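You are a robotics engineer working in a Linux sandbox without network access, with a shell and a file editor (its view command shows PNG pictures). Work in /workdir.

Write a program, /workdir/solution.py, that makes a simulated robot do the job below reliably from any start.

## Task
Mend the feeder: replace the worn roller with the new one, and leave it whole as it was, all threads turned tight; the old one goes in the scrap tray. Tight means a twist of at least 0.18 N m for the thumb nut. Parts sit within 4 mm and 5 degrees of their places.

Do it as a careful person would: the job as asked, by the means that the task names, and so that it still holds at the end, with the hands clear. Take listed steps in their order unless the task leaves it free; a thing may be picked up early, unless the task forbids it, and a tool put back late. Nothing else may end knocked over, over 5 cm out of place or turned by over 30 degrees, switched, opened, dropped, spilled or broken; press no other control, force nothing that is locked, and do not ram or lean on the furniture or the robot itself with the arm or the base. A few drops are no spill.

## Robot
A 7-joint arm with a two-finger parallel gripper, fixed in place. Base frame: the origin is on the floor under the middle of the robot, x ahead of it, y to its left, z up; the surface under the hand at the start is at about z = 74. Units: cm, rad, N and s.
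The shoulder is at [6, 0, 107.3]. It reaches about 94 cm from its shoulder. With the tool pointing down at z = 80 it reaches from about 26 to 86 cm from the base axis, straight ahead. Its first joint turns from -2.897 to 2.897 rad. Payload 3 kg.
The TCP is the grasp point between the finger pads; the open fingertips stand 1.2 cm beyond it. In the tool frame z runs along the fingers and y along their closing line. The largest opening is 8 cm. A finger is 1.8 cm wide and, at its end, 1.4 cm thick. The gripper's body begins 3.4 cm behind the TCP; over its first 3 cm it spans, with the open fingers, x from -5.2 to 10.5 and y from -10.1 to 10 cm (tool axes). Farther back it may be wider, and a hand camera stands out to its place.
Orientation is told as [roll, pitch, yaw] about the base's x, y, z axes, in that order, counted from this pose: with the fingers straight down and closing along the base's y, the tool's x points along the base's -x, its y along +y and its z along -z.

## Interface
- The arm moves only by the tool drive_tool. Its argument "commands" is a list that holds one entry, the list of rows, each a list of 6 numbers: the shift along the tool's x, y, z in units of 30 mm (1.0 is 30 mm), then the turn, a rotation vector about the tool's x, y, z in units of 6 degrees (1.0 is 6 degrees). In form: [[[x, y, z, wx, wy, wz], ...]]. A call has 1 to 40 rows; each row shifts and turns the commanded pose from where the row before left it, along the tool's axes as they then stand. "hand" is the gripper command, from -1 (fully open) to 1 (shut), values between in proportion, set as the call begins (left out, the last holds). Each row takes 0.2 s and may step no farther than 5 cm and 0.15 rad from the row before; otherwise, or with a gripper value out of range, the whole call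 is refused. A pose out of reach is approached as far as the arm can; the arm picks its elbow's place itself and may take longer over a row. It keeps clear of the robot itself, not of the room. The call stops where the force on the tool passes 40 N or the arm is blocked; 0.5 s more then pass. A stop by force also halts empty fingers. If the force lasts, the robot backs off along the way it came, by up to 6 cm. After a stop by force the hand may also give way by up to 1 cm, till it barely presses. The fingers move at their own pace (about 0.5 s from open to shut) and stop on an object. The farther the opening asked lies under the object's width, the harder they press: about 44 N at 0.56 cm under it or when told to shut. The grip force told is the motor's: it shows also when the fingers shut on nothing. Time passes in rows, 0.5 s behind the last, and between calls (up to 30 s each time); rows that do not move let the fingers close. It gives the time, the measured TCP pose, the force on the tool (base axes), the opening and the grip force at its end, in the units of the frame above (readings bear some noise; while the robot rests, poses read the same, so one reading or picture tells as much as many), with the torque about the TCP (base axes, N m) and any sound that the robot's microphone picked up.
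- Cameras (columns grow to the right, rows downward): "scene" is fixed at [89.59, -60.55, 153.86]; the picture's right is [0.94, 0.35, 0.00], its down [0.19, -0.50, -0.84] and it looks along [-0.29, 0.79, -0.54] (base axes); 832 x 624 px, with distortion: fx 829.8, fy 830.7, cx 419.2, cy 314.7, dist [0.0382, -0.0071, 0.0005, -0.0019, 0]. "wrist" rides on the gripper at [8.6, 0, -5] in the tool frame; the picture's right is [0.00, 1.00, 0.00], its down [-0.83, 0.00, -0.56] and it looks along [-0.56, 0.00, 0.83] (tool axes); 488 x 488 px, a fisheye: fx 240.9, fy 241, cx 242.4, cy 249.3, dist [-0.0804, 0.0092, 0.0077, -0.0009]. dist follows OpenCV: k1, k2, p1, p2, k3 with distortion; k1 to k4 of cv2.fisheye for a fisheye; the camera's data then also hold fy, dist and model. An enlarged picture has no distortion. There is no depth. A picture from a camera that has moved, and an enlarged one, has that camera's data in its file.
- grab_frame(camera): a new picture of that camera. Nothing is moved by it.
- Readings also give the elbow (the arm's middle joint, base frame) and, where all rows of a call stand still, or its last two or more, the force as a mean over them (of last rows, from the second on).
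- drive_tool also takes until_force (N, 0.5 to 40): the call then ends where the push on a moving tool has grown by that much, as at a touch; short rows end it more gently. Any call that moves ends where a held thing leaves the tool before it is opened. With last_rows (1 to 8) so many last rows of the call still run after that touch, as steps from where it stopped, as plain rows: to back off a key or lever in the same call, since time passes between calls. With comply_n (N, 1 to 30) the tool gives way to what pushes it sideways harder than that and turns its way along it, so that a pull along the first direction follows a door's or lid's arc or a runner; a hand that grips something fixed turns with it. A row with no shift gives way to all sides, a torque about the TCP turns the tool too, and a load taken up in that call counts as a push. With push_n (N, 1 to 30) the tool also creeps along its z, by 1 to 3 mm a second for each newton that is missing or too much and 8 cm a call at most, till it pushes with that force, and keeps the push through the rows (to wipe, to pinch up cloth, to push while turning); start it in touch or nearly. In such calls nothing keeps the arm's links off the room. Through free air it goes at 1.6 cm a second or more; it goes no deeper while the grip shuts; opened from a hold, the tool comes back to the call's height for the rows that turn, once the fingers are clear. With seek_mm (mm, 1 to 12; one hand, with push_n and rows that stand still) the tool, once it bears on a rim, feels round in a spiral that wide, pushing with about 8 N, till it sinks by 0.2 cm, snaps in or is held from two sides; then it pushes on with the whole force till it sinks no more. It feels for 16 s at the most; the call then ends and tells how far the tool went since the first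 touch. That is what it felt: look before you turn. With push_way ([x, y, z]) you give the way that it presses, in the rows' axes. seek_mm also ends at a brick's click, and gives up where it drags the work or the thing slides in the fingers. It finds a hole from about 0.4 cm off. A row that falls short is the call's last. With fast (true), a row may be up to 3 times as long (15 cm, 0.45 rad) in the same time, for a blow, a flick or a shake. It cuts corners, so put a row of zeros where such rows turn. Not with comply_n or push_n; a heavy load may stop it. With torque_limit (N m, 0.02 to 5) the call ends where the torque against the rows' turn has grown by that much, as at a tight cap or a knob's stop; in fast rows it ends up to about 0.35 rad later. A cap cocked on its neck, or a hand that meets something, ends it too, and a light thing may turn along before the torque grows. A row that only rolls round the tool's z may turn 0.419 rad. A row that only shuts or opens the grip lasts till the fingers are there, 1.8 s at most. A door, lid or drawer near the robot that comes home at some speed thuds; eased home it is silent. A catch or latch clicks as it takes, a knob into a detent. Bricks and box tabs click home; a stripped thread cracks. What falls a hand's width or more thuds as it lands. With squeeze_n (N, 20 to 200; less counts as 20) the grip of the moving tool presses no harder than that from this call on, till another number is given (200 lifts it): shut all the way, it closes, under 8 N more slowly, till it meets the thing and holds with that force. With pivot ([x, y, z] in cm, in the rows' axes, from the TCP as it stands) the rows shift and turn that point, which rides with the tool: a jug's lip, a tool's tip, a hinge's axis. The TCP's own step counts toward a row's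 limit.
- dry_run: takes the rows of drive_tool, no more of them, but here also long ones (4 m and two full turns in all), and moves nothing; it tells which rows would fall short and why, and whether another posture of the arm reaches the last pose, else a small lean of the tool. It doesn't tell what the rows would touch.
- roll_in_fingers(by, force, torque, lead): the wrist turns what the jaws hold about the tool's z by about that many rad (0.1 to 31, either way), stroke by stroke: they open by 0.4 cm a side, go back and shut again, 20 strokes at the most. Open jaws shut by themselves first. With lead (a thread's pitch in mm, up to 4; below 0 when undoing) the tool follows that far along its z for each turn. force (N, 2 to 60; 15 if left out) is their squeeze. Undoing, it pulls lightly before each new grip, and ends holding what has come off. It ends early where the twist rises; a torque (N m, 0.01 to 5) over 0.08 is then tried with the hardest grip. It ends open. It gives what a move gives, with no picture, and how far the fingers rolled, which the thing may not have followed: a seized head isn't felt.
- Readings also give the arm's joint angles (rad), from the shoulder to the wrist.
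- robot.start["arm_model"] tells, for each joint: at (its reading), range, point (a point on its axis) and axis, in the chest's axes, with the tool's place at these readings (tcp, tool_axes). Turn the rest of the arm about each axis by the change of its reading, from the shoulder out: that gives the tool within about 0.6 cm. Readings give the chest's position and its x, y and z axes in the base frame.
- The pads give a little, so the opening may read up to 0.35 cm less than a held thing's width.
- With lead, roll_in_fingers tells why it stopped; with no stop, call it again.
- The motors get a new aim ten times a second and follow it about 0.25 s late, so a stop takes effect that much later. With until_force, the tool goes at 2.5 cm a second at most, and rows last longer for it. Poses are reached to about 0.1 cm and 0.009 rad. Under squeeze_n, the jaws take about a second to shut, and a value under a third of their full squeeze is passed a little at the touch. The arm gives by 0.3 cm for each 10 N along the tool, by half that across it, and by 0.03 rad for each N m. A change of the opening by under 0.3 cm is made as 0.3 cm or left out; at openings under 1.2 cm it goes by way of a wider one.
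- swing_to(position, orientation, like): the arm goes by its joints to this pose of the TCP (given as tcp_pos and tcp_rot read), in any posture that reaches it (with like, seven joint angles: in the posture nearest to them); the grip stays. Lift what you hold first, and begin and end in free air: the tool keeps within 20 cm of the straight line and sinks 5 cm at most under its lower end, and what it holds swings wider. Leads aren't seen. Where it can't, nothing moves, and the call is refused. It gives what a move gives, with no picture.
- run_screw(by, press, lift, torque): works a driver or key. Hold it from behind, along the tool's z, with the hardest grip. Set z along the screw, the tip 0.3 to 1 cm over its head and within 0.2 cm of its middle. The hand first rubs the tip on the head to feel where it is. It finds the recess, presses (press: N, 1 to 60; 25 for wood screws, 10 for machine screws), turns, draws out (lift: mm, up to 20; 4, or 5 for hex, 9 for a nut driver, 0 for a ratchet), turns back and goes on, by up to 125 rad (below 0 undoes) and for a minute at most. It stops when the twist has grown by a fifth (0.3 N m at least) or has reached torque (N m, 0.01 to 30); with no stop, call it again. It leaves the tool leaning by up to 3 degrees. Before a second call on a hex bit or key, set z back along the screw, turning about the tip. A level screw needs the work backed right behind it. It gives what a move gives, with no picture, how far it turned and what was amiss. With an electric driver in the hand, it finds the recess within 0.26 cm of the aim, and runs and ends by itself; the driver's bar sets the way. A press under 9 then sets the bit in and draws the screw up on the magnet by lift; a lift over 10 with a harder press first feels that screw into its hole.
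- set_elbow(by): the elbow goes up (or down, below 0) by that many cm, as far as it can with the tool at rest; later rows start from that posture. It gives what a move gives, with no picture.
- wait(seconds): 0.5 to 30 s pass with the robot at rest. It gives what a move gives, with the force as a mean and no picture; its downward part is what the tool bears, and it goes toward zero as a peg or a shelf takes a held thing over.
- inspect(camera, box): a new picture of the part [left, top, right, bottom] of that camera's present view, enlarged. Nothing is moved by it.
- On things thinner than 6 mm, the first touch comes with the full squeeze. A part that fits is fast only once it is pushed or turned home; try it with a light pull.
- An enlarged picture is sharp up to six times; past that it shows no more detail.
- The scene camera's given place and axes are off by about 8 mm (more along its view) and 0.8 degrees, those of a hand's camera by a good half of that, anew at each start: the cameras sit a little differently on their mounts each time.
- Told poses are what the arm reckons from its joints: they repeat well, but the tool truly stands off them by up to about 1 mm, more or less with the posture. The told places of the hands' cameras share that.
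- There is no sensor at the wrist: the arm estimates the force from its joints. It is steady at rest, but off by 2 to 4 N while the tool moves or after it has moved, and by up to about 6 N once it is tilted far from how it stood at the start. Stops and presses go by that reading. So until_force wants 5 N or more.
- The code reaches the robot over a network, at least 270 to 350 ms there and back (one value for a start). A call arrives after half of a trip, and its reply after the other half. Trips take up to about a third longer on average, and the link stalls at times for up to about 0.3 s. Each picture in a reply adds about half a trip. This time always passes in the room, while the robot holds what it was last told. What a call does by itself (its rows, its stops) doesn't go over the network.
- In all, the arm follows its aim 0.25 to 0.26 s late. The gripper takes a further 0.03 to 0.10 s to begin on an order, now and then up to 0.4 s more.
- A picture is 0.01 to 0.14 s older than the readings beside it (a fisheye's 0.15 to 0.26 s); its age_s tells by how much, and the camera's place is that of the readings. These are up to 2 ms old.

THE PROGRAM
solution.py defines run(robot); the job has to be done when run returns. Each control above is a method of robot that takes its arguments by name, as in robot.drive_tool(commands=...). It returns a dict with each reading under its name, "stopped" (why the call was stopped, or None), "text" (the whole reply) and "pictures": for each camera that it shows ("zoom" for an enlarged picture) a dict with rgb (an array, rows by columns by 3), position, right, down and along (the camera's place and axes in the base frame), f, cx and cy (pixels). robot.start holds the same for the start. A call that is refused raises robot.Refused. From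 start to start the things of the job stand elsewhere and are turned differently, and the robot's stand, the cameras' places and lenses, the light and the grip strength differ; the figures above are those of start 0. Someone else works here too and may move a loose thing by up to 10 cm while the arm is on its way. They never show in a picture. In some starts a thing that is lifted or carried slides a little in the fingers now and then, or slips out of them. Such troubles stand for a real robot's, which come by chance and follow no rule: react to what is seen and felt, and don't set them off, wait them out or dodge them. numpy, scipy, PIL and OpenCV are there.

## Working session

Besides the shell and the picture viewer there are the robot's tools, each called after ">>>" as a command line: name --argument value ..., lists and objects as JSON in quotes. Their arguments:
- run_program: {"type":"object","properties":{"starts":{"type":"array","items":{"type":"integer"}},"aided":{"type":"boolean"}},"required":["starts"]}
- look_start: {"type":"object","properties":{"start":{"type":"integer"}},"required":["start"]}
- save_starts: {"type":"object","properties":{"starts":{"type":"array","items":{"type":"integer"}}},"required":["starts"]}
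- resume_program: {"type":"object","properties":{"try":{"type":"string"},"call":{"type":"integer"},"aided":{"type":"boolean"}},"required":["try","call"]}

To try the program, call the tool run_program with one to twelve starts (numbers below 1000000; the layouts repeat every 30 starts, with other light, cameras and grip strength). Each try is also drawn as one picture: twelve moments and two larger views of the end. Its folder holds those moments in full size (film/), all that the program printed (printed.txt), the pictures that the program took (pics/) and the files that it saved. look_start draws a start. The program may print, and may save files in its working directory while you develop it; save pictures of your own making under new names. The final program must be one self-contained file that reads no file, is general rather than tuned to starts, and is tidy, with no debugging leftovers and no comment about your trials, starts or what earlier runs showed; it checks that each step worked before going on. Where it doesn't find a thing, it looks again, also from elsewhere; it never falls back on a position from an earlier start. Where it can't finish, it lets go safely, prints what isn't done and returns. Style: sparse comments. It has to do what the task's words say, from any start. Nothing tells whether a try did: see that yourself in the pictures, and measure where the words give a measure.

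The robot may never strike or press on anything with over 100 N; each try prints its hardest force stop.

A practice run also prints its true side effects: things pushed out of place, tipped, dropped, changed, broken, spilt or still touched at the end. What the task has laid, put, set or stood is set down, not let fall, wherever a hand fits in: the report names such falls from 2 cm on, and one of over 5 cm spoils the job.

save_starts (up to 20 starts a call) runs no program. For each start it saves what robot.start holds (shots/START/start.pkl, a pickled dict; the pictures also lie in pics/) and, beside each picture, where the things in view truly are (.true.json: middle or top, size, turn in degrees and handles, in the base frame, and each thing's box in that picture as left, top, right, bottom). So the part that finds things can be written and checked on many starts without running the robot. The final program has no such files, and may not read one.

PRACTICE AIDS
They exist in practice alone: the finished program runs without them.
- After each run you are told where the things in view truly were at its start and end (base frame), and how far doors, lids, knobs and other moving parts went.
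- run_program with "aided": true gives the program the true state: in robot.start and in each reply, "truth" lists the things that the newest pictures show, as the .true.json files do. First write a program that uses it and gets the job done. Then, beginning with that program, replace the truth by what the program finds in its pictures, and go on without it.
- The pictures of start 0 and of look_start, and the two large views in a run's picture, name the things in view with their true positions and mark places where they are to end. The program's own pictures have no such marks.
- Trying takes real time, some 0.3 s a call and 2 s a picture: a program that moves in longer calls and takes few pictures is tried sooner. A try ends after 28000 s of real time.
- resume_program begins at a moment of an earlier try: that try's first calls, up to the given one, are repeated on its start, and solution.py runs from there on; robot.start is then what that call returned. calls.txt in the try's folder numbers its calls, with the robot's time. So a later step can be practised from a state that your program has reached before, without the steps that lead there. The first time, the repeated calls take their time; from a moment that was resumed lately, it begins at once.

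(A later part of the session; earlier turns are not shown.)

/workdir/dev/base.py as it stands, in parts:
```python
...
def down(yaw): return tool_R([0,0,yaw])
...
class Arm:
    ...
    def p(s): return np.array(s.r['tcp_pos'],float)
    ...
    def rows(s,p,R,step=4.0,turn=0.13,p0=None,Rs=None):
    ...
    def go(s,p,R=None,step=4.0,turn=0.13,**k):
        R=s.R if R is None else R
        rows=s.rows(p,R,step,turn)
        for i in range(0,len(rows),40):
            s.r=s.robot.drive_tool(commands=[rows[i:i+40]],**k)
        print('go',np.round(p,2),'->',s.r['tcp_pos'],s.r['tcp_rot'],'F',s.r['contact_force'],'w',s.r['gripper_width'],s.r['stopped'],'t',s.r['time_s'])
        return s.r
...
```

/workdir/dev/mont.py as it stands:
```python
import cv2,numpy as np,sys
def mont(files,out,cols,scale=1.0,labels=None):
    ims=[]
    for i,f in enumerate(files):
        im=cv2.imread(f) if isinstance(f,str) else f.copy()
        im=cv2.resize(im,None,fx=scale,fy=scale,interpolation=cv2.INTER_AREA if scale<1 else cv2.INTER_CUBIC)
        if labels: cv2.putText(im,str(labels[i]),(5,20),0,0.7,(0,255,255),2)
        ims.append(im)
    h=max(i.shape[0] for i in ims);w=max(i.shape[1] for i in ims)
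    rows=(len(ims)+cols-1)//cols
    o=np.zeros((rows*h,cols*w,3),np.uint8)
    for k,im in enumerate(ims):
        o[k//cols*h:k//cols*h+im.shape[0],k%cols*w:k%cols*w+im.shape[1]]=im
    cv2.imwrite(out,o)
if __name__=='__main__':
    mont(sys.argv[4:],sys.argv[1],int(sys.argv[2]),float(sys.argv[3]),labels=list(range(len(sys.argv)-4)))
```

View /workdir/dev/m.png

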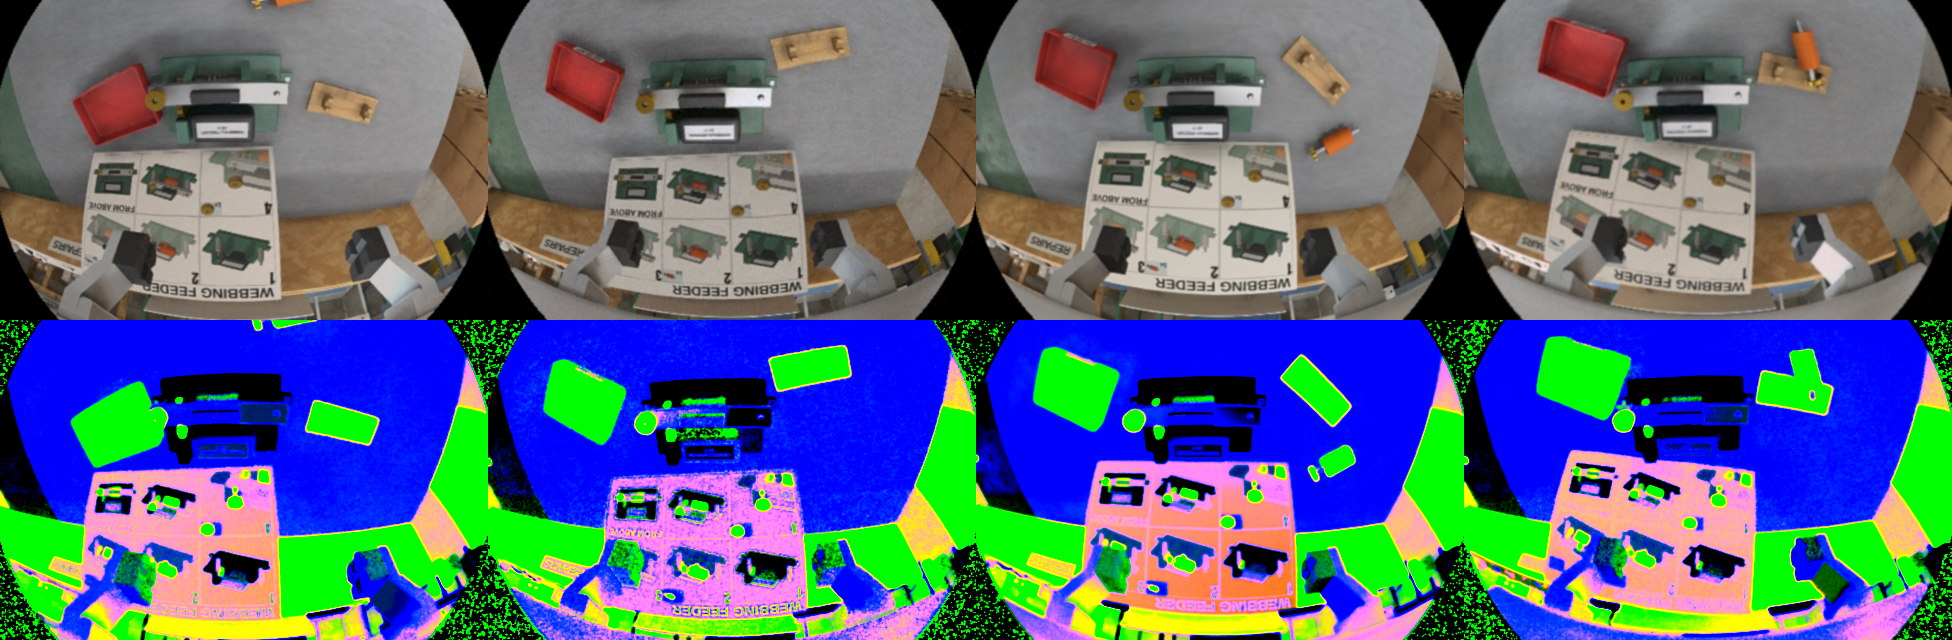

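```bash
cd /workdir; cat > dev/e8.py <<'E'
def run(robot):
    a=Arm(robot); out=[]
    def raw(d,w=(0,0,0),n=1,still=0):
        row=[float(x) for x in np.r_[a.R.T@np.array(d)/3/n,a.R.T@np.array(w)/np.radians(6)/n]]
        a.r=robot.drive_tool(commands=[[row]*n+[[0]*6]*still]); out.append(f"{d} {w} -> {a.r['tcp_pos']} {a.r['tcp_rot']} F {a.r['contact_force']}")
    a.go([76.5,0,92],down(np.pi/2)); 
    raw((0,0,0)); raw((0,0,0))
    for k in range(3): raw((0.03,0,0))
    for k in range(3): raw((0,0.03,0))
    for k in range(3): raw((0,0,0),(0,0,0.003))
    for k in range(2): raw((0,0,-1),n=2)
    for k in range(2): raw((0,0,1),n=2)
    for k in range(2): raw((5,0,0),n=2); raw((-5,0,0),n=2)
    for k in range(2): raw((0,5,0),n=2); raw((0,-5,0),n=2)
    S=np.array([6,0,107.3]); az=np.radians(20); e=np.array([np.cos(az),np.sin(az),0])
    for al in (0,15,25,35,45,60):
        lo,hi=70,95
        R=Rot.from_rotvec(np.cross(e,[0,0,1])*np.radians(al)).as_matrix()@down(az+np.pi/2)
        for it in range(7):
            r=(lo+hi)/2; p=S+e*r; p[2]=76.5
            t=robot.dry_run(commands=[a.rows(p,R,100,3)])['text']
            if 'every row' in t: lo=r
            else: hi=r; tt=t
        s,c=np.sin(np.radians(al)),np.cos(np.radians(al))
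        out.append(f"lean {al} reach {lo:.1f} wrist {np.hypot(lo-20.7*s-8.8*c,76.5+20.7*c-8.8*s-107.3):.2f} {tt}")
    import sys; sys.stdout.write('\n'.join(out))
E
(echo "print=lambda *a,**k:None"; cat dev/base.py dev/e8.py) > solution.py
```

```text
(no output)
```

>>> run_program --starts '[28]' --aided true

```text
start 28: the program ran to its end; ended at 43 s after 66 calls; force stops 0; side effects: none; picture: runs/012_start28/film.png
truly, at the start (base frame, cm): new roller middle [88.3, 29.5, 76.0], turned -57.0 degrees; pressure bar middle [76.5, 0.0, 82.5], turned -90.0 degrees; thumb nut middle [76.5, -8.8, 83.2], turned -90.0 degrees; worn roller middle [76.5, -0.5, 78.5], turned -90.0 degrees; scrap tray top [71.1, -25.0, 74.4], turned -119.0 degrees; roller cradle middle [73.8, 22.9, 75.8], turned -126.0 degrees
truly, at the end (base frame, cm): new roller middle [88.3, 29.5, 76.0], turned -57.0 degrees; pressure bar middle [76.5, 0.0, 82.5], turned -90.0 degrees; thumb nut middle [76.5, -8.8, 83.2], turned -90.0 degrees; worn roller middle [76.5, -0.5, 78.5], turned -90.0 degrees; scrap tray top [71.1, -25.0, 74.4], turned -119.0 degrees; leaflet middle [99.1, -2.3, 87.3], turned -90.0 degrees; roller cradle middle [73.8, 22.9, 75.8], turned -126.0 degrees; scrap tray middle [71.1, -25.0, 75.7], turned -119.0 degrees
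97] [0.003, 0.002, 1.57] F [0.4, -1.2, 0.0]
(0, 0.03, 0) (0, 0, 0) -> [76.57, 0.03, 91.98] [0.002, 0.002, 1.57] F [0.4, -1.2, 0.0]
(0, 0, 0) (0, 0, 0.003) -> [76.57, 0.03, 91.98] [0.002, 0.002, 1.57] F [0.4, -1.2, 0.0]
(0, 0, 0) (0, 0, 0.003) -> [76.57, 0.03, 91.98] [0.002, 0.002, 1.57] F [0.4, -1.2, 0.0]
(0, 0, 0) (0, 0, 0.003) -> [76.57, 0.03, 91.97] [0.002, 0.002, 1.579] F [-0.3, -0.6, 0.1]
(0, 0, -1) (0, 0, 0) -> [76.58, 0.04, 90.93] [0.004, 0.002, 1.579] F [0.6, -0.3, 1.7]
(0, 0, -1) (0, 0, 0) -> [76.54, 0.06, 89.97] [0.002, 0.002, 1.579] F [1.2, -0.8, 1.6]
(0, 0, 1) (0, 0, 0) -> [76.55, 0.08, 90.92] [0.004, 0.002, 1.579] F [1.5, -1.0, -1.1]
(0, 0, 1) (0, 0, 0) -> [76.58, 0.09, 91.99] [0.002, 0.002, 1.579] F [0.4, -0.5, -3.7]
(5, 0, 0) (0, 0, 0) -> [81.57, 0.06, 91.98] [0.004, 0.002, 1.579] F [-1.0, 0.3, -0.8]
(-5, 0, 0) (0, 0, 0) -> [76.53, 0.06, 91.93] [0.0, 0.002, 1.579] F [0.6, 0.1, -0.1]
(5, 0, 0) (0, 0, 0) -> [81.47, 0.04, 91.95] [0.005, 0.001, 1.58] F [0.4, -0.6, 0.6]
(-5, 0, 0) (0, 0, 0) -> [76.56, 0.06, 91.94] [0.0, 0.002, 1.581] F [2.3, -0.6, -0.3]
(0, 5, 0) (0, 0, 0) -> [76.56, 5.07, 91.91] [0.004, 0.004, 1.579] F [1.6, -2.0, 0.0]
(0, -5, 0) (0, 0, 0) -> [76.61, 0.08, 91.87] [0.004, 0.0, 1.581] F [0.2, -0.6, 0.3]
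(0, 5, 0) (0, 0, 0) -> [76.65, 5.0, 91.91] [0.002, 0.003, 1.58] F [0.1, -1.4, 1.5]
(0, -5, 0) (0, 0, 0) -> [76.56, 0.11, 91.83] [0.002, 0.0, 1.581] F [0.1, 1.3, 2.1]
lean 0 reach 80.2 wrist 72.07 would fall short: row 1 (row 1: the arm is stretched; short by 0.6 cm and 0.0 rad; no clear posture reaches the last pose from here; it does with the tool turned by [0.175, -0.489, 0.0] rad about the base axes)
lean 15 reach 84.6 wrist 71.99 would fall short: row 1 (row 1: the arm is stretched; short by 0.5 cm and 0.0 rad; no clear posture reaches the last pose from here)
lean 25 reach 87.0 wrist 72.01 would fall short: row 1 (row 1: the arm is stretched; short by 0.6 cm and 0.0 rad; no clear posture reaches the last pose from here)
lean 35 reach 88.6 wrist 72.00 would fall short: row 1 (row 1: the arm is stretched; short by 0.5 cm and 0.0 rad; no clear posture reaches the last pose from here)
lean 45 reach 89.3 wrist 72.04 would fall short: row 1 (row 1: the arm is stretched; short by 0.5 cm and 0.017 rad; no clear posture reaches the last pose from here)
lean 60 reach 88.8 wrist 72.11 would fall short: row 1 (row 1: joint 2 at its end (1 is at the shoulder); short by 0.5 cm and 0.017 rad; no clear posture reaches the last pose from here)
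```

```bash
cd /workdir; head -c 1500 runs/012_start28/printed.txt
```

```text
(0, 0, 0) (0, 0, 0) -> [76.45, -0.06, 91.92] [0.002, 0.002, 1.57] F [0.2, -0.7, -1.3]
(0, 0, 0) (0, 0, 0) -> [76.45, -0.06, 91.92] [0.002, 0.002, 1.57] F [0.2, -0.7, -1.2]
(0.03, 0, 0) (0, 0, 0) -> [76.45, -0.06, 91.92] [0.002, 0.002, 1.57] F [0.2, -0.7, -1.2]
(0.03, 0, 0) (0, 0, 0) -> [76.54, -0.06, 91.97] [0.002, 0.002, 1.57] F [1.0, -0.7, -0.1]
(0.03, 0, 0) (0, 0, 0) -> [76.54, -0.07, 91.97] [0.002, 0.002, 1.57] F [1.0, -0.6, -0.2]
(0, 0.03, 0) (0, 0, 0) -> [76.54, -0.07, 91.97] [0.002, 0.002, 1.57] F [0.9, -0.6, -0.2]
(0, 0.03, 0) (0, 0, 0) -> [76.57, 0.04, 91.97] [0.003, 0.002, 1.57] F [0.4, -1.2, 0.0]
(0, 0.03, 0) (0, 0, 0) -> [76.57, 0.03, 91.98] [0.002, 0.002, 1.57] F [0.4, -1.2, 0.0]
(0, 0, 0) (0, 0, 0.003) -> [76.57, 0.03, 91.98] [0.002, 0.002, 1.57] F [0.4, -1.2, 0.0]
(0, 0, 0) (0, 0, 0.003) -> [76.57, 0.03, 91.98] [0.002, 0.002, 1.57] F [0.4, -1.2, 0.0]
(0, 0, 0) (0, 0, 0.003) -> [76.57, 0.03, 91.97] [0.002, 0.002, 1.579] F [-0.3, -0.6, 0.1]
(0, 0, -1) (0, 0, 0) -> [76.58, 0.04, 90.93] [0.004, 0.002, 1.579] F [0.6, -0.3, 1.7]
(0, 0, -1) (0, 0, 0) -> [76.54, 0.06, 89.97] [0.002, 0.002, 1.579] F [1.2, -0.8, 1.6]
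(0, 0, 1) (0, 0, 0) -> [76.55, 0.08, 90.92] [0.004, 0.002, 1.579] F [1.5, -1.0, -1.1]
(0, 0, 1) (0, 0, 0) -> [76.58, 0.09, 91.99] [0.002, 0.002, 1.579] F [0.4, -0.5, -3.7]
(5, 0, 0) (0, 0, 0) -> [81.57, 0.06, 91.98] [0.004, 0.002, 1.579] F [-1.0, 0.3, -0.8]
(-5, 0, 0) (0, 0, 0) -> [76.53, 0.06, 91.93] [0.0, 0.002, 1.579] F [0.6, 0.1, -0.1]
(5, 0, 0) (0, 0, 0
```

```bash
cd /workdir && ls . src dev runs | head -150 && cat src/1_geometry.py src/2_models.py
```

```text
.:
dev
pics
runs
shots
solution.py
src
start0

dev:
base.py
cam0.py
col.py
dims.py
e1.py
e2.py
e3.py
e4.py
e5.py
e6.py
e7.py
e8.py
lib.py
m.png
m1.png
m2.png
m3.png
mont.py
t1.py
t2.py
t3.py
t4.py
t5.py
t6.py
t7.py

runs:
003_start13
004_start15
005_start15
006_start15
007_start15
008_start0
008_start22
009_start1
009_start10
009_start11
009_start14
009_start16
009_start2
009_start21
009_start23
009_start25
009_start28
009_start3
009_start9
010_start3
011_start15
012_start28

src:
1_geometry.py
2_models.py
3_vision.py
"""Replace the worn roller of the webbing feeder. Units: cm, rad, N. Poses are 4 x 4 matrices."""
from itertools import product

import cv2
import numpy as np
from scipy.spatial import ConvexHull
from scipy.spatial.transform import Rotation

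BENCH = 74.0
UP = np.array([0.0, 0.0, 1.0])
rad = np.radians
norm = np.linalg.norm
inv = np.linalg.inv


# ---------------------------------------------------------------- geometry

def pose(shift=(0, 0, 0), turn=(0, 0, 0)):
    T = np.eye(4)
    T[:3, :3] = Rotation.from_rotvec(np.asarray(turn, float)).as_matrix()
    T[:3, 3] = shift
    return T


def on_bench(x, y, yaw=0.0, height=0.0):
    return pose((x, y, BENCH + height), (0, 0, yaw))


def carry(T, points):
    return np.asarray(points, float) @ T[:3, :3].T + T[:3, 3]


def shifted(T, shift):
    return pose(shift) @ T


def raised(T, height):
    return shifted(T, UP * height)


def unit(v):
    return np.asarray(v, float) / (norm(v) + 1e-12)


def wrap(angle):
    return (angle + np.pi) % (2 * np.pi) - np.pi


def heading(T):
    return np.arctan2(T[1, 0], T[0, 0])


def turn_of(T):
    return Rotation.from_matrix(T[:3, :3]).as_rotvec()


def gap(A, B):
    return norm(A[:3, 3] - B[:3, 3])


def grid(*axes):
    return np.stack(np.meshgrid(*axes, indexing="ij"), -1).reshape(-1, len(axes))


def span(reach, step):
    n = int(round(reach / step))
    return np.arange(-n, n + 1) * step


def box(x, y, z, bevel=0.0):
    corners = np.array(list(product(x, y, z)), float)
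    if not bevel:
        return corners
    signs = np.sign(corners - corners.mean(0))
    ways = np.array([unit(w) for w in product((0, 0.5, 1), repeat=3) if max(w) == 1])
    return ((corners - signs * bevel)[:, None] + signs[:, None] * ways * bevel).reshape(-1, 3)


def rod(axis, ends, radius, at=(0, 0), sides=32):
    a = np.arange(sides) * 2 * np.pi / sides
    ring = np.c_[at[0] + radius * np.cos(a), at[1] + radius * np.sin(a)]
    return np.vstack([np.insert(ring, axis, end, 1) for end in ends])


class Part:
    """A convex solid or a flat mark; its outline is matched in pictures with the given weight."""

    def __init__(self, corners, colour=None, weight=1.0):
        self.corners = np.unique(np.round(corners, 5), axis=0)
        self.colour = colour
        self.weight = weight if colour else 0.0
        self.middle = self.corners.mean(0)
        self.solid = np.ptp(self.corners, axis=0).min() > 1e-3
        solid = self.corners if self.solid else np.vstack([self.corners, self.middle + 0.01])
        self.planes = np.unique(ConvexHull(solid).equations.round(5), axis=0)

    def entry(self, eye, rays):
        """How far along each ray the part begins (inf for a miss)."""
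        slope = rays @ self.planes[:, :3].T
        slope[np.abs(slope) < 1e-9] = 1e-9
        t = -(self.planes[:, :3] @ eye + self.planes[:, 3]) / slope
        near = np.where(slope < 0, t, -np.inf).max(1)
        far = np.where(slope > 0, t, np.inf).min(1)
        return np.where((near < far) & (near > 0), near, np.inf)

    def distance(self, points):
        return (points @ self.planes[:, :3].T + self.planes[:, 3]).max(-1)

    def outline(self, eye, spacing):
        """Points and tangents of the outline seen from eye, spacing rad apart."""
        rays = self.corners - eye
        ahead = unit((rays / norm(rays, axis=1, keepdims=True)).mean(0))
        side = unit(np.cross(ahead, np.eye(3)[np.abs(ahead).argmin()]))
        flat = rays @ np.c_[side, np.cross(ahead, side)] / np.maximum(rays @ ahead, 0.05)[:, None]
        ring = self.corners[cv2.convexHull(flat.astype(np.float32) * 100, returnPoints=False)[:, 0]]
        steps = np.roll(ring, -1, 0) - ring
        sight = ring + steps / 2 - eye
        angles = norm(np.cross(steps, sight), axis=1) / (sight ** 2).sum(1) + 1e-9
        ends = np.cumsum(angles)
        marks = np.arange(spacing / 2, ends[-1], spacing)
        k = np.searchsorted(ends, marks)
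        points = ring[k] + steps[k] * (1 - (ends[k] - marks) / angles[k])[:, None]
        return points, steps[k] / norm(steps[k], axis=1, keepdims=True)

    def skin(self, step):
        """Points that cover the surface."""
        points = [self.corners]
        hull = ConvexHull(self.corners)
        for a, b, c in self.corners[hull.simplices]:
            n = int(max(norm(a - b), norm(b - c), norm(c - a)) / step) + 1
            mix = grid(np.arange(n + 1), np.arange(n + 1))
            mix = mix[mix.sum(1) <= n] / n
            points.append(a + mix @ np.array([b - a, c - a]))
        points = np.vstack(points)
        return points[np.unique(np.round(points / (0.7 * step)), axis=0, return_index=True)[1]]


def distance_to(parts, T, points):
    local = carry(inv(T), points)
    return np.min([part.distance(local) for part in parts if part.solid], axis=0)


# ---------------------------------------------------------------- the things, each in its own frame

STUD_X = 8.8
STUD_TOP = 9.5
SEATS = {
    "roller": pose((0, 0, 4.5)),
    "bar": pose((0, 0, 7.6)),
    "nut": pose((STUD_X, 0, 9.2)),
}


def cheek(sx, sy):
    profile = [(0.6, 1.2), (3.4, 1.2), (2.0, 6.9), (0.9, 6.9), (0.6, 6.1)]
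    return Part([(sx * x, sy * y, z) for x in (3.7, 5.1) for y, z in profile], "green", 0.3)


def roller_parts(colour):
    return [
        Part(rod(0, (-3.4, 3.4), 2.0), colour),
        Part(rod(0, (-5.8, 6.8), 0.5, sides=16), "steel", 0.5),
        Part(rod(0, (5.85, 6.6), 1.53), "brass", 0.5),
    ]


def hand_parts(width):
    parts = [
        Part(np.vstack([box((-2.0, 2.0), (-10.1, 10.1), (-3.7,)), box((-2.9, 2.9), (-10.1, 10.1), (-11,))])),
        Part(box((-5.2, -2.9), (-2.1, 2.1), (-8.7, -4.8))),
        Part([(x, y, z) for x, z in ((9.3, -4.9), (11.0, -7.1), (9.0, -8.6), (7.4, -6.3)) for y in (-1.4, 1.4)]),
        Part(box((-4.6, 4.6), (-9, 9), (-22, -11))),
    ]
    for s in (-1, 1):
        y = s * (width / 2 + np.array([0.0, 1.4, 1.0, 2.7]))
        parts.append(Part(box((-0.9, 0.9), y[:2], (-0.9, 1.0))))
        parts.append(Part(np.vstack([box((-1.0, 1.0), (y[2], y[1]), (-0.9,)), box((-1.1, 1.1), y[2:], (-2.7, -3.7))])))
    return parts


MODELS = {
    "feeder": [
        Part(box((-10.5, 10.5), (-4.5, 10.5), (0, 1.2), 0.2), "green"),
        Part(box((-5.85, 4.95), (4.55, 9.95), (1.2, 6.2), 0.8), "dark", 0.5),
        Part(box((-4.73, 3.84), (5.82, 8.68), (6.27,)), "white", 2.0),
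        Part(box((5.0, 7.2), (5.05, 9.45), (1.2, 7.0), 0.3), "green", 0.5),
        Part(rod(0, (5.8, 6.6), 1.75, (3.35, 4.6)), "brass", 0.2),
        *[Part(box((10.5 * s, 12.7 * s), (-1.2, 1.2), (0, 0.5)), "green", 0.5) for s in (-1, 1)],
        *[Part(rod(2, (1.2, 6.9), 1.1, (STUD_X * s, 0)), "steel", 0.3) for s in (-1, 1)],
        *[Part(rod(2, (6.9, STUD_TOP), 0.4, (STUD_X * s, 0), 12), "steel", 0.3) for s in (-1, 1)],
        *[cheek(sx, sy) for sx in (-1, 1) for sy in (-1, 1)],
    ],
    "bar": [
        Part(box((-10.4, 10.4), (-1.6, 1.6), (-0.7, 0.7)), "steel"),
        Part(box((-3.5, 3.5), (-0.9, 0.9), (0.4, 2.5), 0.3), "dark"),
        *[Part(rod(2, (0.7,), 0.48, (STUD_X * s, 0)), "hole") for s in (-1, 1)],
    ],
    "nut": [
        Part(rod(2, (-0.35, 0.9), 1.56), "brass"),
        Part(rod(2, (-0.9, -0.35), 0.9), "brass", 0.3),
        Part(rod(2, (0.9,), 1.565), "crease", 0.5),
        Part(rod(2, (0.9,), 0.41), "hole"),
    ],
    "new roller": roller_parts("orange"),
    "worn roller": roller_parts("dark"),
    "tray": [
        Part(box((-9, 9), (-6, 6), (0, 3.5), 0.3), "red"),
    ],
    "cradle": [
        Part(box((-7.5, 7.5), (-3, 3), (0, 0.8)), "wood"),
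        *[Part(box((3.7 * s, 5.1 * s), (-1.5, 1.5), (0.8, 3.6)), "wood", 0.1) for s in (-1, 1)],
    ],
    "board": [
        Part([(x, y, z) for x in (-21, 21) for y, z in ((0, 0), (13.4, 26.5), (13.7, 26.3), (0.3, 0))], "paper"),
    ],
}

# For the search: the telling colour, its height, its radius, and the yaws to tell apart.
LOOKS = {
    "feeder": ("green", 2.0, 9.0, 360),
    "bar": ("dark", 2.5, 2.5, 180),
    "nut": ("brass", 1.4, 1.6, 360),
    "new roller": ("orange", 2.0, 3.0, 360),
    "worn roller": ("dark", 2.0, 3.0, 360),
    "tray": ("red", 2.0, 8.0, 180),
    "cradle": ("wood", 0.8, 5.0, 180),
    "board": ("paper", 0.0, 0.0, 360),
}

# The ways in which a thing can rest on the bench.
RESTS = {name: [np.eye(4)] for name in MODELS}
RESTS["new roller"] = RESTS["worn roller"] = [pose((0, 0, 2.0))]
RESTS["bar"] = [pose((0, 0, 0.7)), pose((0, 0, 1.6), (np.pi / 2, 0, 0)), pose((0, 0, 1.6), (-np.pi / 2, 0, 0))]
RESTS["nut"] = [pose((0, 0, 0.9)), pose((0, 0, 0.9), (np.pi, 0, 0)), pose((0, 0, 1.56), (0, np.pi / 2, 0))]
```

```bash
cd /workdir && cat src/3_vision.py dev/lib.py dev/base.py
```

```text
# ---------------------------------------------------------------- vision

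def ramp(x, zero, one):
    return np.clip((x - zero) / (one - zero), 0, 1)


def likeness(rgb, colour):
    """How well colours, scaled so that the bench is (1, 1, 1), suit a material."""
    hsv = cv2.cvtColor(np.ascontiguousarray(rgb, np.float32), cv2.COLOR_RGB2HSV)
    h, s, v = (hsv[..., 0] + 60) % 360 - 60, hsv[..., 1], hsv[..., 2]
    if colour == "green":
        return ramp(h, 90, 115) * ramp(h, 205, 180) * ramp(s, 0.07, 0.15) * ramp(v, 0.08, 0.15)
    if colour == "red":
        return ramp(h, -22, -12) * ramp(h, 14, 8) * ramp(s, 0.3, 0.45) * ramp(v, 0.15, 0.25)
    if colour == "orange":
        return ramp(h, 10, 15) * ramp(h, 33, 28) * ramp(s, 0.52, 0.66) * ramp(v, 0.3, 0.5)
    if colour == "brass":
        return ramp(h, 28, 35) * ramp(h, 75, 62) * ramp(s + ramp(h, 40, 48) / 4, 0.48, 0.6) * ramp(v, 0.1, 0.2)
    if colour == "wood":
        return ramp(h, 22, 27) * ramp(h, 42, 37) * ramp(s, 0.25, 0.35) * ramp(s, 0.72, 0.6)
    if colour == "paper":
        return ramp(h, 5, 20) * ramp(h, 85, 65) * ramp(s, 0.04, 0.08) * ramp(s, 0.33, 0.25) * ramp(v, 0.45, 0.7)
    if colour == "dark":
        return ramp(v, 1.05, 0.45) * ramp(s * v, 0.16, 0.09) * ramp(v, 0.02, 0.06)
    if colour == "crease":
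        return np.full(h.shape, 0.5)
    if colour == "hole":
        return ramp(v, 1.8, 0.0)
    if colour == "white":
        return ramp(v, 0.6, 1.4) * ramp(s, 0.25, 0.12)
    if colour == "steel":
        return ramp(s, 0.4, 0.2)
    return ramp(s, 0.16, 0.09) * ramp(v, 0.3, 0.45) * ramp(v, 1.7, 1.45)


class View:
    """A picture with its camera; mount is the error of the camera's told place."""

    def __init__(self, picture, mount=None, cover=()):
        self.lens = picture
        self.fisheye = picture.get("model") == "fisheye"
        self.told = np.eye(4)
        self.told[:3] = np.c_[picture["right"], picture["down"], picture["along"], picture["position"]]
        self.told[:3, :3] = Rotation.from_matrix(self.told[:3, :3]).as_matrix()
        self.mount = np.eye(4) if mount is None else mount
        self.cover = list(cover)
        rgb = cv2.GaussianBlur(picture["rgb"].astype(np.float32), (0, 0), 0.6)
        self.rows, self.columns = rgb.shape[:2]
        ground = rgb[:300:3, ::3] if self.fisheye else rgb[self.rows // 3::4, ::4]
        ground = ground.reshape(-1, 3)
        top = ground.max(1)
        grey = ground[(top > 45) & (top < 240) & (ground.min(1) > 0.7 * top)]
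        self.rgb = rgb / (np.median(grey, 0) if len(grey) > 50 else 128)
        self.maps = {}

    @property
    def camera(self):
        return self.told @ self.mount

    def map(self, colour):
        if colour not in self.maps:
            self.maps[colour] = likeness(self.rgb, colour)
        return self.maps[colour]

    def project(self, points, mount=None):
        q = carry(inv(self.camera if mount is None else self.told @ mount), points)
        x, y, z = q[..., 0], q[..., 1], q[..., 2]
        k = self.lens.get("dist", np.zeros(5))
        if self.fisheye:
            r = np.hypot(x, y) + 1e-9
            a = np.minimum(np.arctan2(r, z), 1.5)
            a2 = a * a
            scale = a * (1 + a2 * (k[0] + a2 * (k[1] + a2 * (k[2] + a2 * k[3])))) / r
            x, y = x * scale, y * scale
        else:
            z = np.maximum(z, 0.8 * np.hypot(x, y) + 1e-6)
            x, y = x / z, y / z
            r2 = x * x + y * y
            scale = 1 + r2 * (k[0] + r2 * (k[1] + r2 * k[4]))
            x, y = (x * scale + 2 * k[2] * x * y + k[3] * (r2 + 2 * x * x),
                    y * scale + 2 * k[3] * x * y + k[2] * (r2 + 2 * y * y))
        lens = self.lens
        return np.stack([lens["f"] * x + lens["cx"], lens.get("fy", lens["f"]) * y + lens["cy"]], -1)

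    def inside(self, pixels):
        x, y = pixels[..., 0], pixels[..., 1]
        ok = (x > 3) & (y > 3) & (x < self.columns - 4) & (y < self.rows - 4)
        if self.fisheye:
            ok &= np.hypot(x - self.lens["cx"], y - self.lens["cy"]) < self.columns / 2 - 8
        return ok

    def read(self, image, pixels):
        pixels = pixels.astype(np.float32)
        return cv2.remap(image, pixels[..., 0], pixels[..., 1], cv2.INTER_LINEAR)

    def hidden(self, points, things=(), own=None):
        eye = self.camera[:3, 3]
        out = np.zeros(len(points), bool)
        for parts, T in [*self.cover, *things]:
            local_eye = carry(inv(T), eye)
            rays = carry(inv(T), points) - local_eye
            limit = 1 - 0.06 / norm(rays, axis=1)
            for part in parts:
                if part.solid and part is not own:
                    out |= part.entry(local_eye, rays) < limit
        return out

    def sees(self, points, things=()):
        return self.inside(self.project(points)) & ~self.hidden(points, things)


def match_edges(view, parts, T, reach, others):
    """Pair points of the model's outlines with the likeliest edge within reach pixels."""
    eye = carry(inv(T), view.camera[:3, 3])
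    steps = span(reach + 3, 0.5)
    found = []
    for part in parts:
        if not part.weight:
            continue
        points, tangents = part.outline(eye, 3.0 / view.lens["f"])
        world = carry(T, points)
        seen = view.inside(view.project(world)) & ~view.hidden(world, [(parts, T), *others], part)
        if not seen.any():
            continue
        points, tangents, world = points[seen], tangents[seen], world[seen]
        pixels = view.project(world)
        along = view.project(carry(T, points + 0.01 * tangents)) - pixels
        along /= norm(along, axis=1, keepdims=True) + 1e-12
        normals = along[:, ::-1] * [1, -1]
        inward = view.project(carry(T, points + 0.01 * (part.middle - points))) - pixels
        normals *= -np.sign((normals * inward).sum(1, keepdims=True))
        line = pixels[:, None] + normals[:, None] * steps[:, None]
        rgb = sum(view.read(view.rgb, line + k * along[:, None]) for k in (-1, 0, 1)) / 3
        change = rgb[:, 7:-5] - rgb[:, 5:-7]
        tint = change - change.mean(2, keepdims=True)
        strength = np.sqrt((change ** 2).mean(2) + 6 * (tint ** 2).mean(2))
        suits = likeness(rgb, part.colour)
        within, beyond = suits[:, 2:-10], suits[:, 10:-2]
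        fitting = within * (1 - (0.5 if part.colour == "steel" else 0.9) * beyond)
        peak = (strength >= np.roll(strength, 1, 1)) & (strength > np.roll(strength, -1, 1))
        peak[:, [0, -1]] = False
        score = peak * fitting * strength / (strength + 0.08) * np.exp(-(steps[6:-6] / reach) ** 2)
        k = np.clip(score.argmax(1), 1, score.shape[1] - 2)
        i = np.arange(len(k))
        a, b, c = strength[i, k - 1], strength[i, k], strength[i, k + 1]
        offset = steps[6:-6][k] + 0.25 * np.clip((a - c) / np.minimum(a - 2 * b + c, -1e-9), -1, 1)
        trust = (score[i, k] > 0.03) * ramp(b, 0.015, 0.08) * ramp(fitting[i, k], 0.0, 0.4)
        found.append((points, pixels + normals * offset[:, None], normals, trust, np.full(len(k), part.weight)))
    return [np.concatenate(column) for column in zip(*found)]


def fit(views, parts, guess, sway, reaches=(8, 5, 3, 2, 2), others=(), calibrate=False):
    """Refine a pose on the edges in the views; sway says how far it may stray along and about its own axes.

    Returns the pose and the share of the outline that was found in place."""
    sway = np.r_[sway, [0.5] * 3 + [0.012] * 3] if calibrate else np.asarray(sway, float)
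    mount = views[0].mount
    x = np.zeros(len(sway))
    if calibrate:
        x[6:] = np.r_[mount[:3, 3], turn_of(mount)]
    share = 0.0

    def errors(x):
        T = guess @ pose(x[:3], x[3:6])
        lens = pose(x[6:9], x[9:]) if calibrate else None
        return np.concatenate([((view.project(carry(T, m[0]), lens) - m[1]) * m[2]).sum(1) for view, m in pairs])

    for reach in reaches:
        T = guess @ pose(x[:3], x[3:6])
        pairs = [(view, match_edges(view, parts, T, reach, others)) for view in views]
        pairs = [pair for pair in pairs if pair[1]]
        if not pairs:
            return T, 0.0
        trust, weight = (np.concatenate([m[k] for _, m in pairs]) for k in (3, 4))
        for _ in range(4):
            e = errors(x)
            J = np.stack([(errors(x + d) - e) / 1e-4 for d in np.eye(len(x)) * 1e-4], 1)
            w = trust * weight / (1 + (e / (0.3 * reach)) ** 2) ** 2
            x -= np.linalg.solve(J.T @ (J * w[:, None]) + np.diag(sway ** -2), J.T @ (w * e) + x / sway ** 2)
        if calibrate:
            mount[:] = pose(x[6:9], x[9:])
        share = (weight * (trust > 0.3) * (np.abs(errors(x)) < 1.0)).sum() / weight.sum()
    return guess @ pose(x[:3], x[3:6]), share


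def spots(view, name, things, count, near=None, within=np.inf):
    """Places on the bench where the thing's colour shows as a patch of about its size."""
    colour, height, radius, _ = LOOKS[name]
    step = min(radius / 3, 1.0)
    centre, reach = (np.array([35.0, 20.0]), 90.0) if near is None else (near[:2], min(within, 90.0) + 2 * radius)
    ticks = span(reach, step)
    xy = centre + grid(ticks, ticks)
    points = np.c_[xy, np.full(len(xy), BENCH + height)]
    pixels = view.project(points).reshape(len(ticks), -1, 2)
    plan = (view.read(view.map(colour), pixels) * view.inside(pixels)).ravel()
    plan[norm(xy, axis=1) > 115] = 0
    shows = np.flatnonzero(plan > 0.1)
    plan[shows[view.hidden(points[shows], things)]] = 0
    plan = plan.reshape(len(ticks), -1).astype(np.float32)
    blob = (cv2.GaussianBlur(plan, (0, 0), 0.6 * radius / step) - cv2.GaussianBlur(plan, (0, 0), 1.3 * radius / step))
    peaks = ((blob >= cv2.dilate(blob, np.ones((7, 7)))) & (blob > 0.03)).ravel()
    peaks = np.flatnonzero(peaks & (norm(xy - centre, axis=1) < within))
    return points[peaks[np.argsort(-blob.ravel()[peaks])[:count]]]


def best_shift(view, parts, colour, T, shifts, things):
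    """Slide a rendering of the model over the bench; returns the best score and its pose."""
    eye = view.camera[:3, 3]
    corners = carry(T, np.vstack([part.corners for part in parts]))
    level = corners[:, 2].mean()
    shadow = eye + (corners - eye) * ((level - eye[2]) / np.minimum(corners[:, 2] - eye[2], -1))[:, None]
    low, high = shadow.min(0)[:2], shadow.max(0)[:2]
    low, high = low - 0.12 * (high - low).max(), high + 0.12 * (high - low).max()
    n = 28
    xy = grid(np.linspace(low[0], high[0], n), np.linspace(low[1], high[1], n))
    rays = np.c_[xy, np.full(n * n, level)] - eye
    solid = [part for part in parts if part.colour in ("green", "red", "orange", "brass", "wood", "paper",
                                                       "dark", "white", "steel")]
    depth = np.array([part.entry(carry(inv(T), eye), rays @ T[:3, :3]) for part in solid])
    hit = np.isfinite(depth.min(0))
    shown = np.where(hit, np.array([part.colour for part in solid])[depth.argmin(0)], "")
    points = eye + rays * np.where(hit, depth.min(0), 1)[:, None]
    key = (shown == colour).reshape(n, n).astype(np.uint8)
    rim = (cv2.dilate(key, np.ones((5, 5))) > key).ravel()
    used = rim | (hit & (shown != "steel"))
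    used[used] = view.sees(points[used], things)
    if (used & (shown == colour)).sum() <= 0.3 * key.sum():
        return 0.0, T
    pixels = view.project(points[used] + shifts[:, None])
    shown, rim = shown[used], rim[used]
    groups = [view.read(view.map(c), pixels[:, shown == c]) for c in set(shown) - {"", "steel"}]
    if rim.any():
        groups.append(1 - view.read(view.map(colour), pixels[:, rim]))
    weights = np.array([group.shape[1] for group in groups]) ** 0.4
    scores = np.exp(weights @ np.log([0.03 + group.mean(1) for group in groups]) / weights.sum())
    return scores.max(), shifted(T, shifts[scores.argmax()])


def flat_shifts(reach, step):
    return grid(span(reach, step), span(reach, step), [0.0])


def spun(T, angle):
    return pose(T[:3, 3]) @ pose(turn=UP * angle) @ pose(-T[:3, 3]) @ T


def candidates(view, name, parts, things=(), count=3, near=None, within=np.inf):
    """Rough poses of a thing resting on the bench with their scores, the best first."""
    colour, _, radius, yaws = LOOKS[name]
    found = []
    for spot in spots(view, name, things, count, near, within):
        for rest in RESTS[name]:
            round_ = name == "nut" and abs(rest[2, 2]) > 0.9
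            tries = [best_shift(view, parts, colour, on_bench(*spot[:2], rad(yaw)) @ rest,
                                flat_shifts(0.8 * radius, radius / 5), things)
                     for yaw in ([0] if round_ else range(0, yaws, 15))]
            T = max(tries, key=lambda t: t[0])[1]
            tries = [best_shift(view, parts, colour, spun(T, rad(yaw)), flat_shifts(radius / 5, radius / 15), things)
                     for yaw in ([0] if round_ else span(9, 3))]
            found.append(max(tries, key=lambda t: t[0]))
    return sorted(found, key=lambda t: -t[0])


import glob,pickle,sys,os,re,time
for f in sorted(glob.glob('/workdir/src/*.py')): exec(compile(open(f).read(),f,'exec'))
sys.path.insert(0,'/workdir/dev')
from mont import mont
CAM=np.eye(4); CAM[:3]=np.c_[[0,1,0],[-0.8269,0,-0.5622],[-0.5622,0,0.8269],[8.55,0,-5.0]]
def ldview(f,mount=None,width=8.0):
    r=pickle.load(open(f,'rb')); p=list(r['pictures'].values())[0]
    v=View(p,mount); v.truth={t['name']:t for t in r.get('truth',[]) if 'centre' in t}
    if 'wrist' in r['pictures']: v.cover=[(hand_parts(width+0.0)[:1]+hand_parts(width)[4:],v.told@inv(CAM))]
    return v
def true_feeder(t):
    c=np.array(t['centre'][:2]); y=rad(t['yaw']); Rm=np.array([[np.cos(y),np.sin(y)],[-np.sin(y),np.cos(y)]])
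    q=np.round(Rm@c*2)/2; c2=Rm.T@q
    assert norm(c2-c)<0.1,(c,c2)
    return on_bench(*c2,y)
def placed(parts,T):
    return [Part(carry(T,p.corners),p.colour,p.weight) for p in parts]
def draw(view,things,scale=3,crop=None,matches=False):
    im=cv2.resize(view.lens['rgb'][:,:,::-1],None,fx=scale,fy=scale,interpolation=cv2.INTER_CUBIC)
    for parts,T in things:
        eye=carry(inv(T),view.camera[:3,3])
        for p in parts:
            pts,_=p.outline(eye,2.0/view.lens['f'])
            if not len(pts): continue
            w=carry(T,pts); ok=~view.hidden(w,things,p)
            for x,y in view.project(w[ok]): cv2.circle(im,(int((x+.5)*scale*16-8),int((y+.5)*scale*16-8)),12,(255,0,255),-1,cv2.LINE_AA,4)
    if crop is not None: im=im[int(crop[1]*scale):int(crop[3]*scale),int(crop[0]*scale):int(crop[2]*scale)]
    return im
def whole():
    return MODELS['feeder']+placed(MODELS['bar'],SEATS['bar'])+placed(MODELS['nut'],SEATS['nut'])+placed(MODELS['worn roller'],SEATS['roller'])
import numpy as np, cv2, pickle
from scipy.spatial.transform import Rotation as Rot
R0=np.diag([-1.,1.,-1.])
def tool_R(rot): return Rot.from_euler('xyz',rot).as_matrix()@R0
def down(yaw): return tool_R([0,0,yaw])
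def unit(v): v=np.asarray(v,float); return v/np.linalg.norm(v)
class Arm:
    def __init__(s,robot): s.robot=robot; s.r=robot.start; s.n=0
    @property
    def p(s): return np.array(s.r['tcp_pos'],float)
    @property
    def R(s): return tool_R(s.r['tcp_rot'])
    def rows(s,p,R,step=4.0,turn=0.13,p0=None,Rs=None):
        p0=s.p if p0 is None else p0; Rs=s.R if Rs is None else Rs
        rv=Rot.from_matrix(Rs.T@R).as_rotvec(); d=np.asarray(p,float)-p0
        n=max(1,int(np.ceil(max(np.linalg.norm(d)/step,np.linalg.norm(rv)/turn))))
        out=[]
        for i in range(n):
            Ri=Rs@Rot.from_rotvec(rv*i/n).as_matrix()
            out.append([float(x) for x in np.r_[Ri.T@d/n/3.0,rv/n/np.radians(6)]])
        return out
    def go(s,p,R=None,step=4.0,turn=0.13,**k):
        R=s.R if R is None else R
        rows=s.rows(p,R,step,turn)
        for i in range(0,len(rows),40):
            s.r=s.robot.drive_tool(commands=[rows[i:i+40]],**k)
        print('go',np.round(p,2),'->',s.r['tcp_pos'],s.r['tcp_rot'],'F',s.r['contact_force'],'w',s.r['gripper_width'],s.r['stopped'],'t',s.r['time_s'])
        return s.r
    def hand(s,h,n=3,**k):
        s.r=s.robot.drive_tool(commands=[[[0]*6]*n],hand=h,**k); print('hand',h,s.r['gripper_width'],s.r['grasp_force'],s.r['contact_force'],s.r['tcp_pos']); return s.r
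    def save(s,name,r):
        pickle.dump(r,open(name+'.pkl','wb'))
    def shot(s,name,boxes=()):
        r=s.robot.grab_frame(camera='wrist'); s.save(name,r)
        cv2.imwrite(name+'.png',r['pictures']['wrist']['rgb'][:,:,::-1])
        for i,b in enumerate(boxes):
            r=s.robot.inspect(camera='wrist',box=[int(x) for x in b]); s.save(f'{name}_{i}',r)
            cv2.imwrite(f'{name}_{i}.png',r['pictures']['zoom']['rgb'][:,:,::-1])
        return r
def thing(r,name):
    return [t for t in r['truth'] if t['name']==name][0]
```

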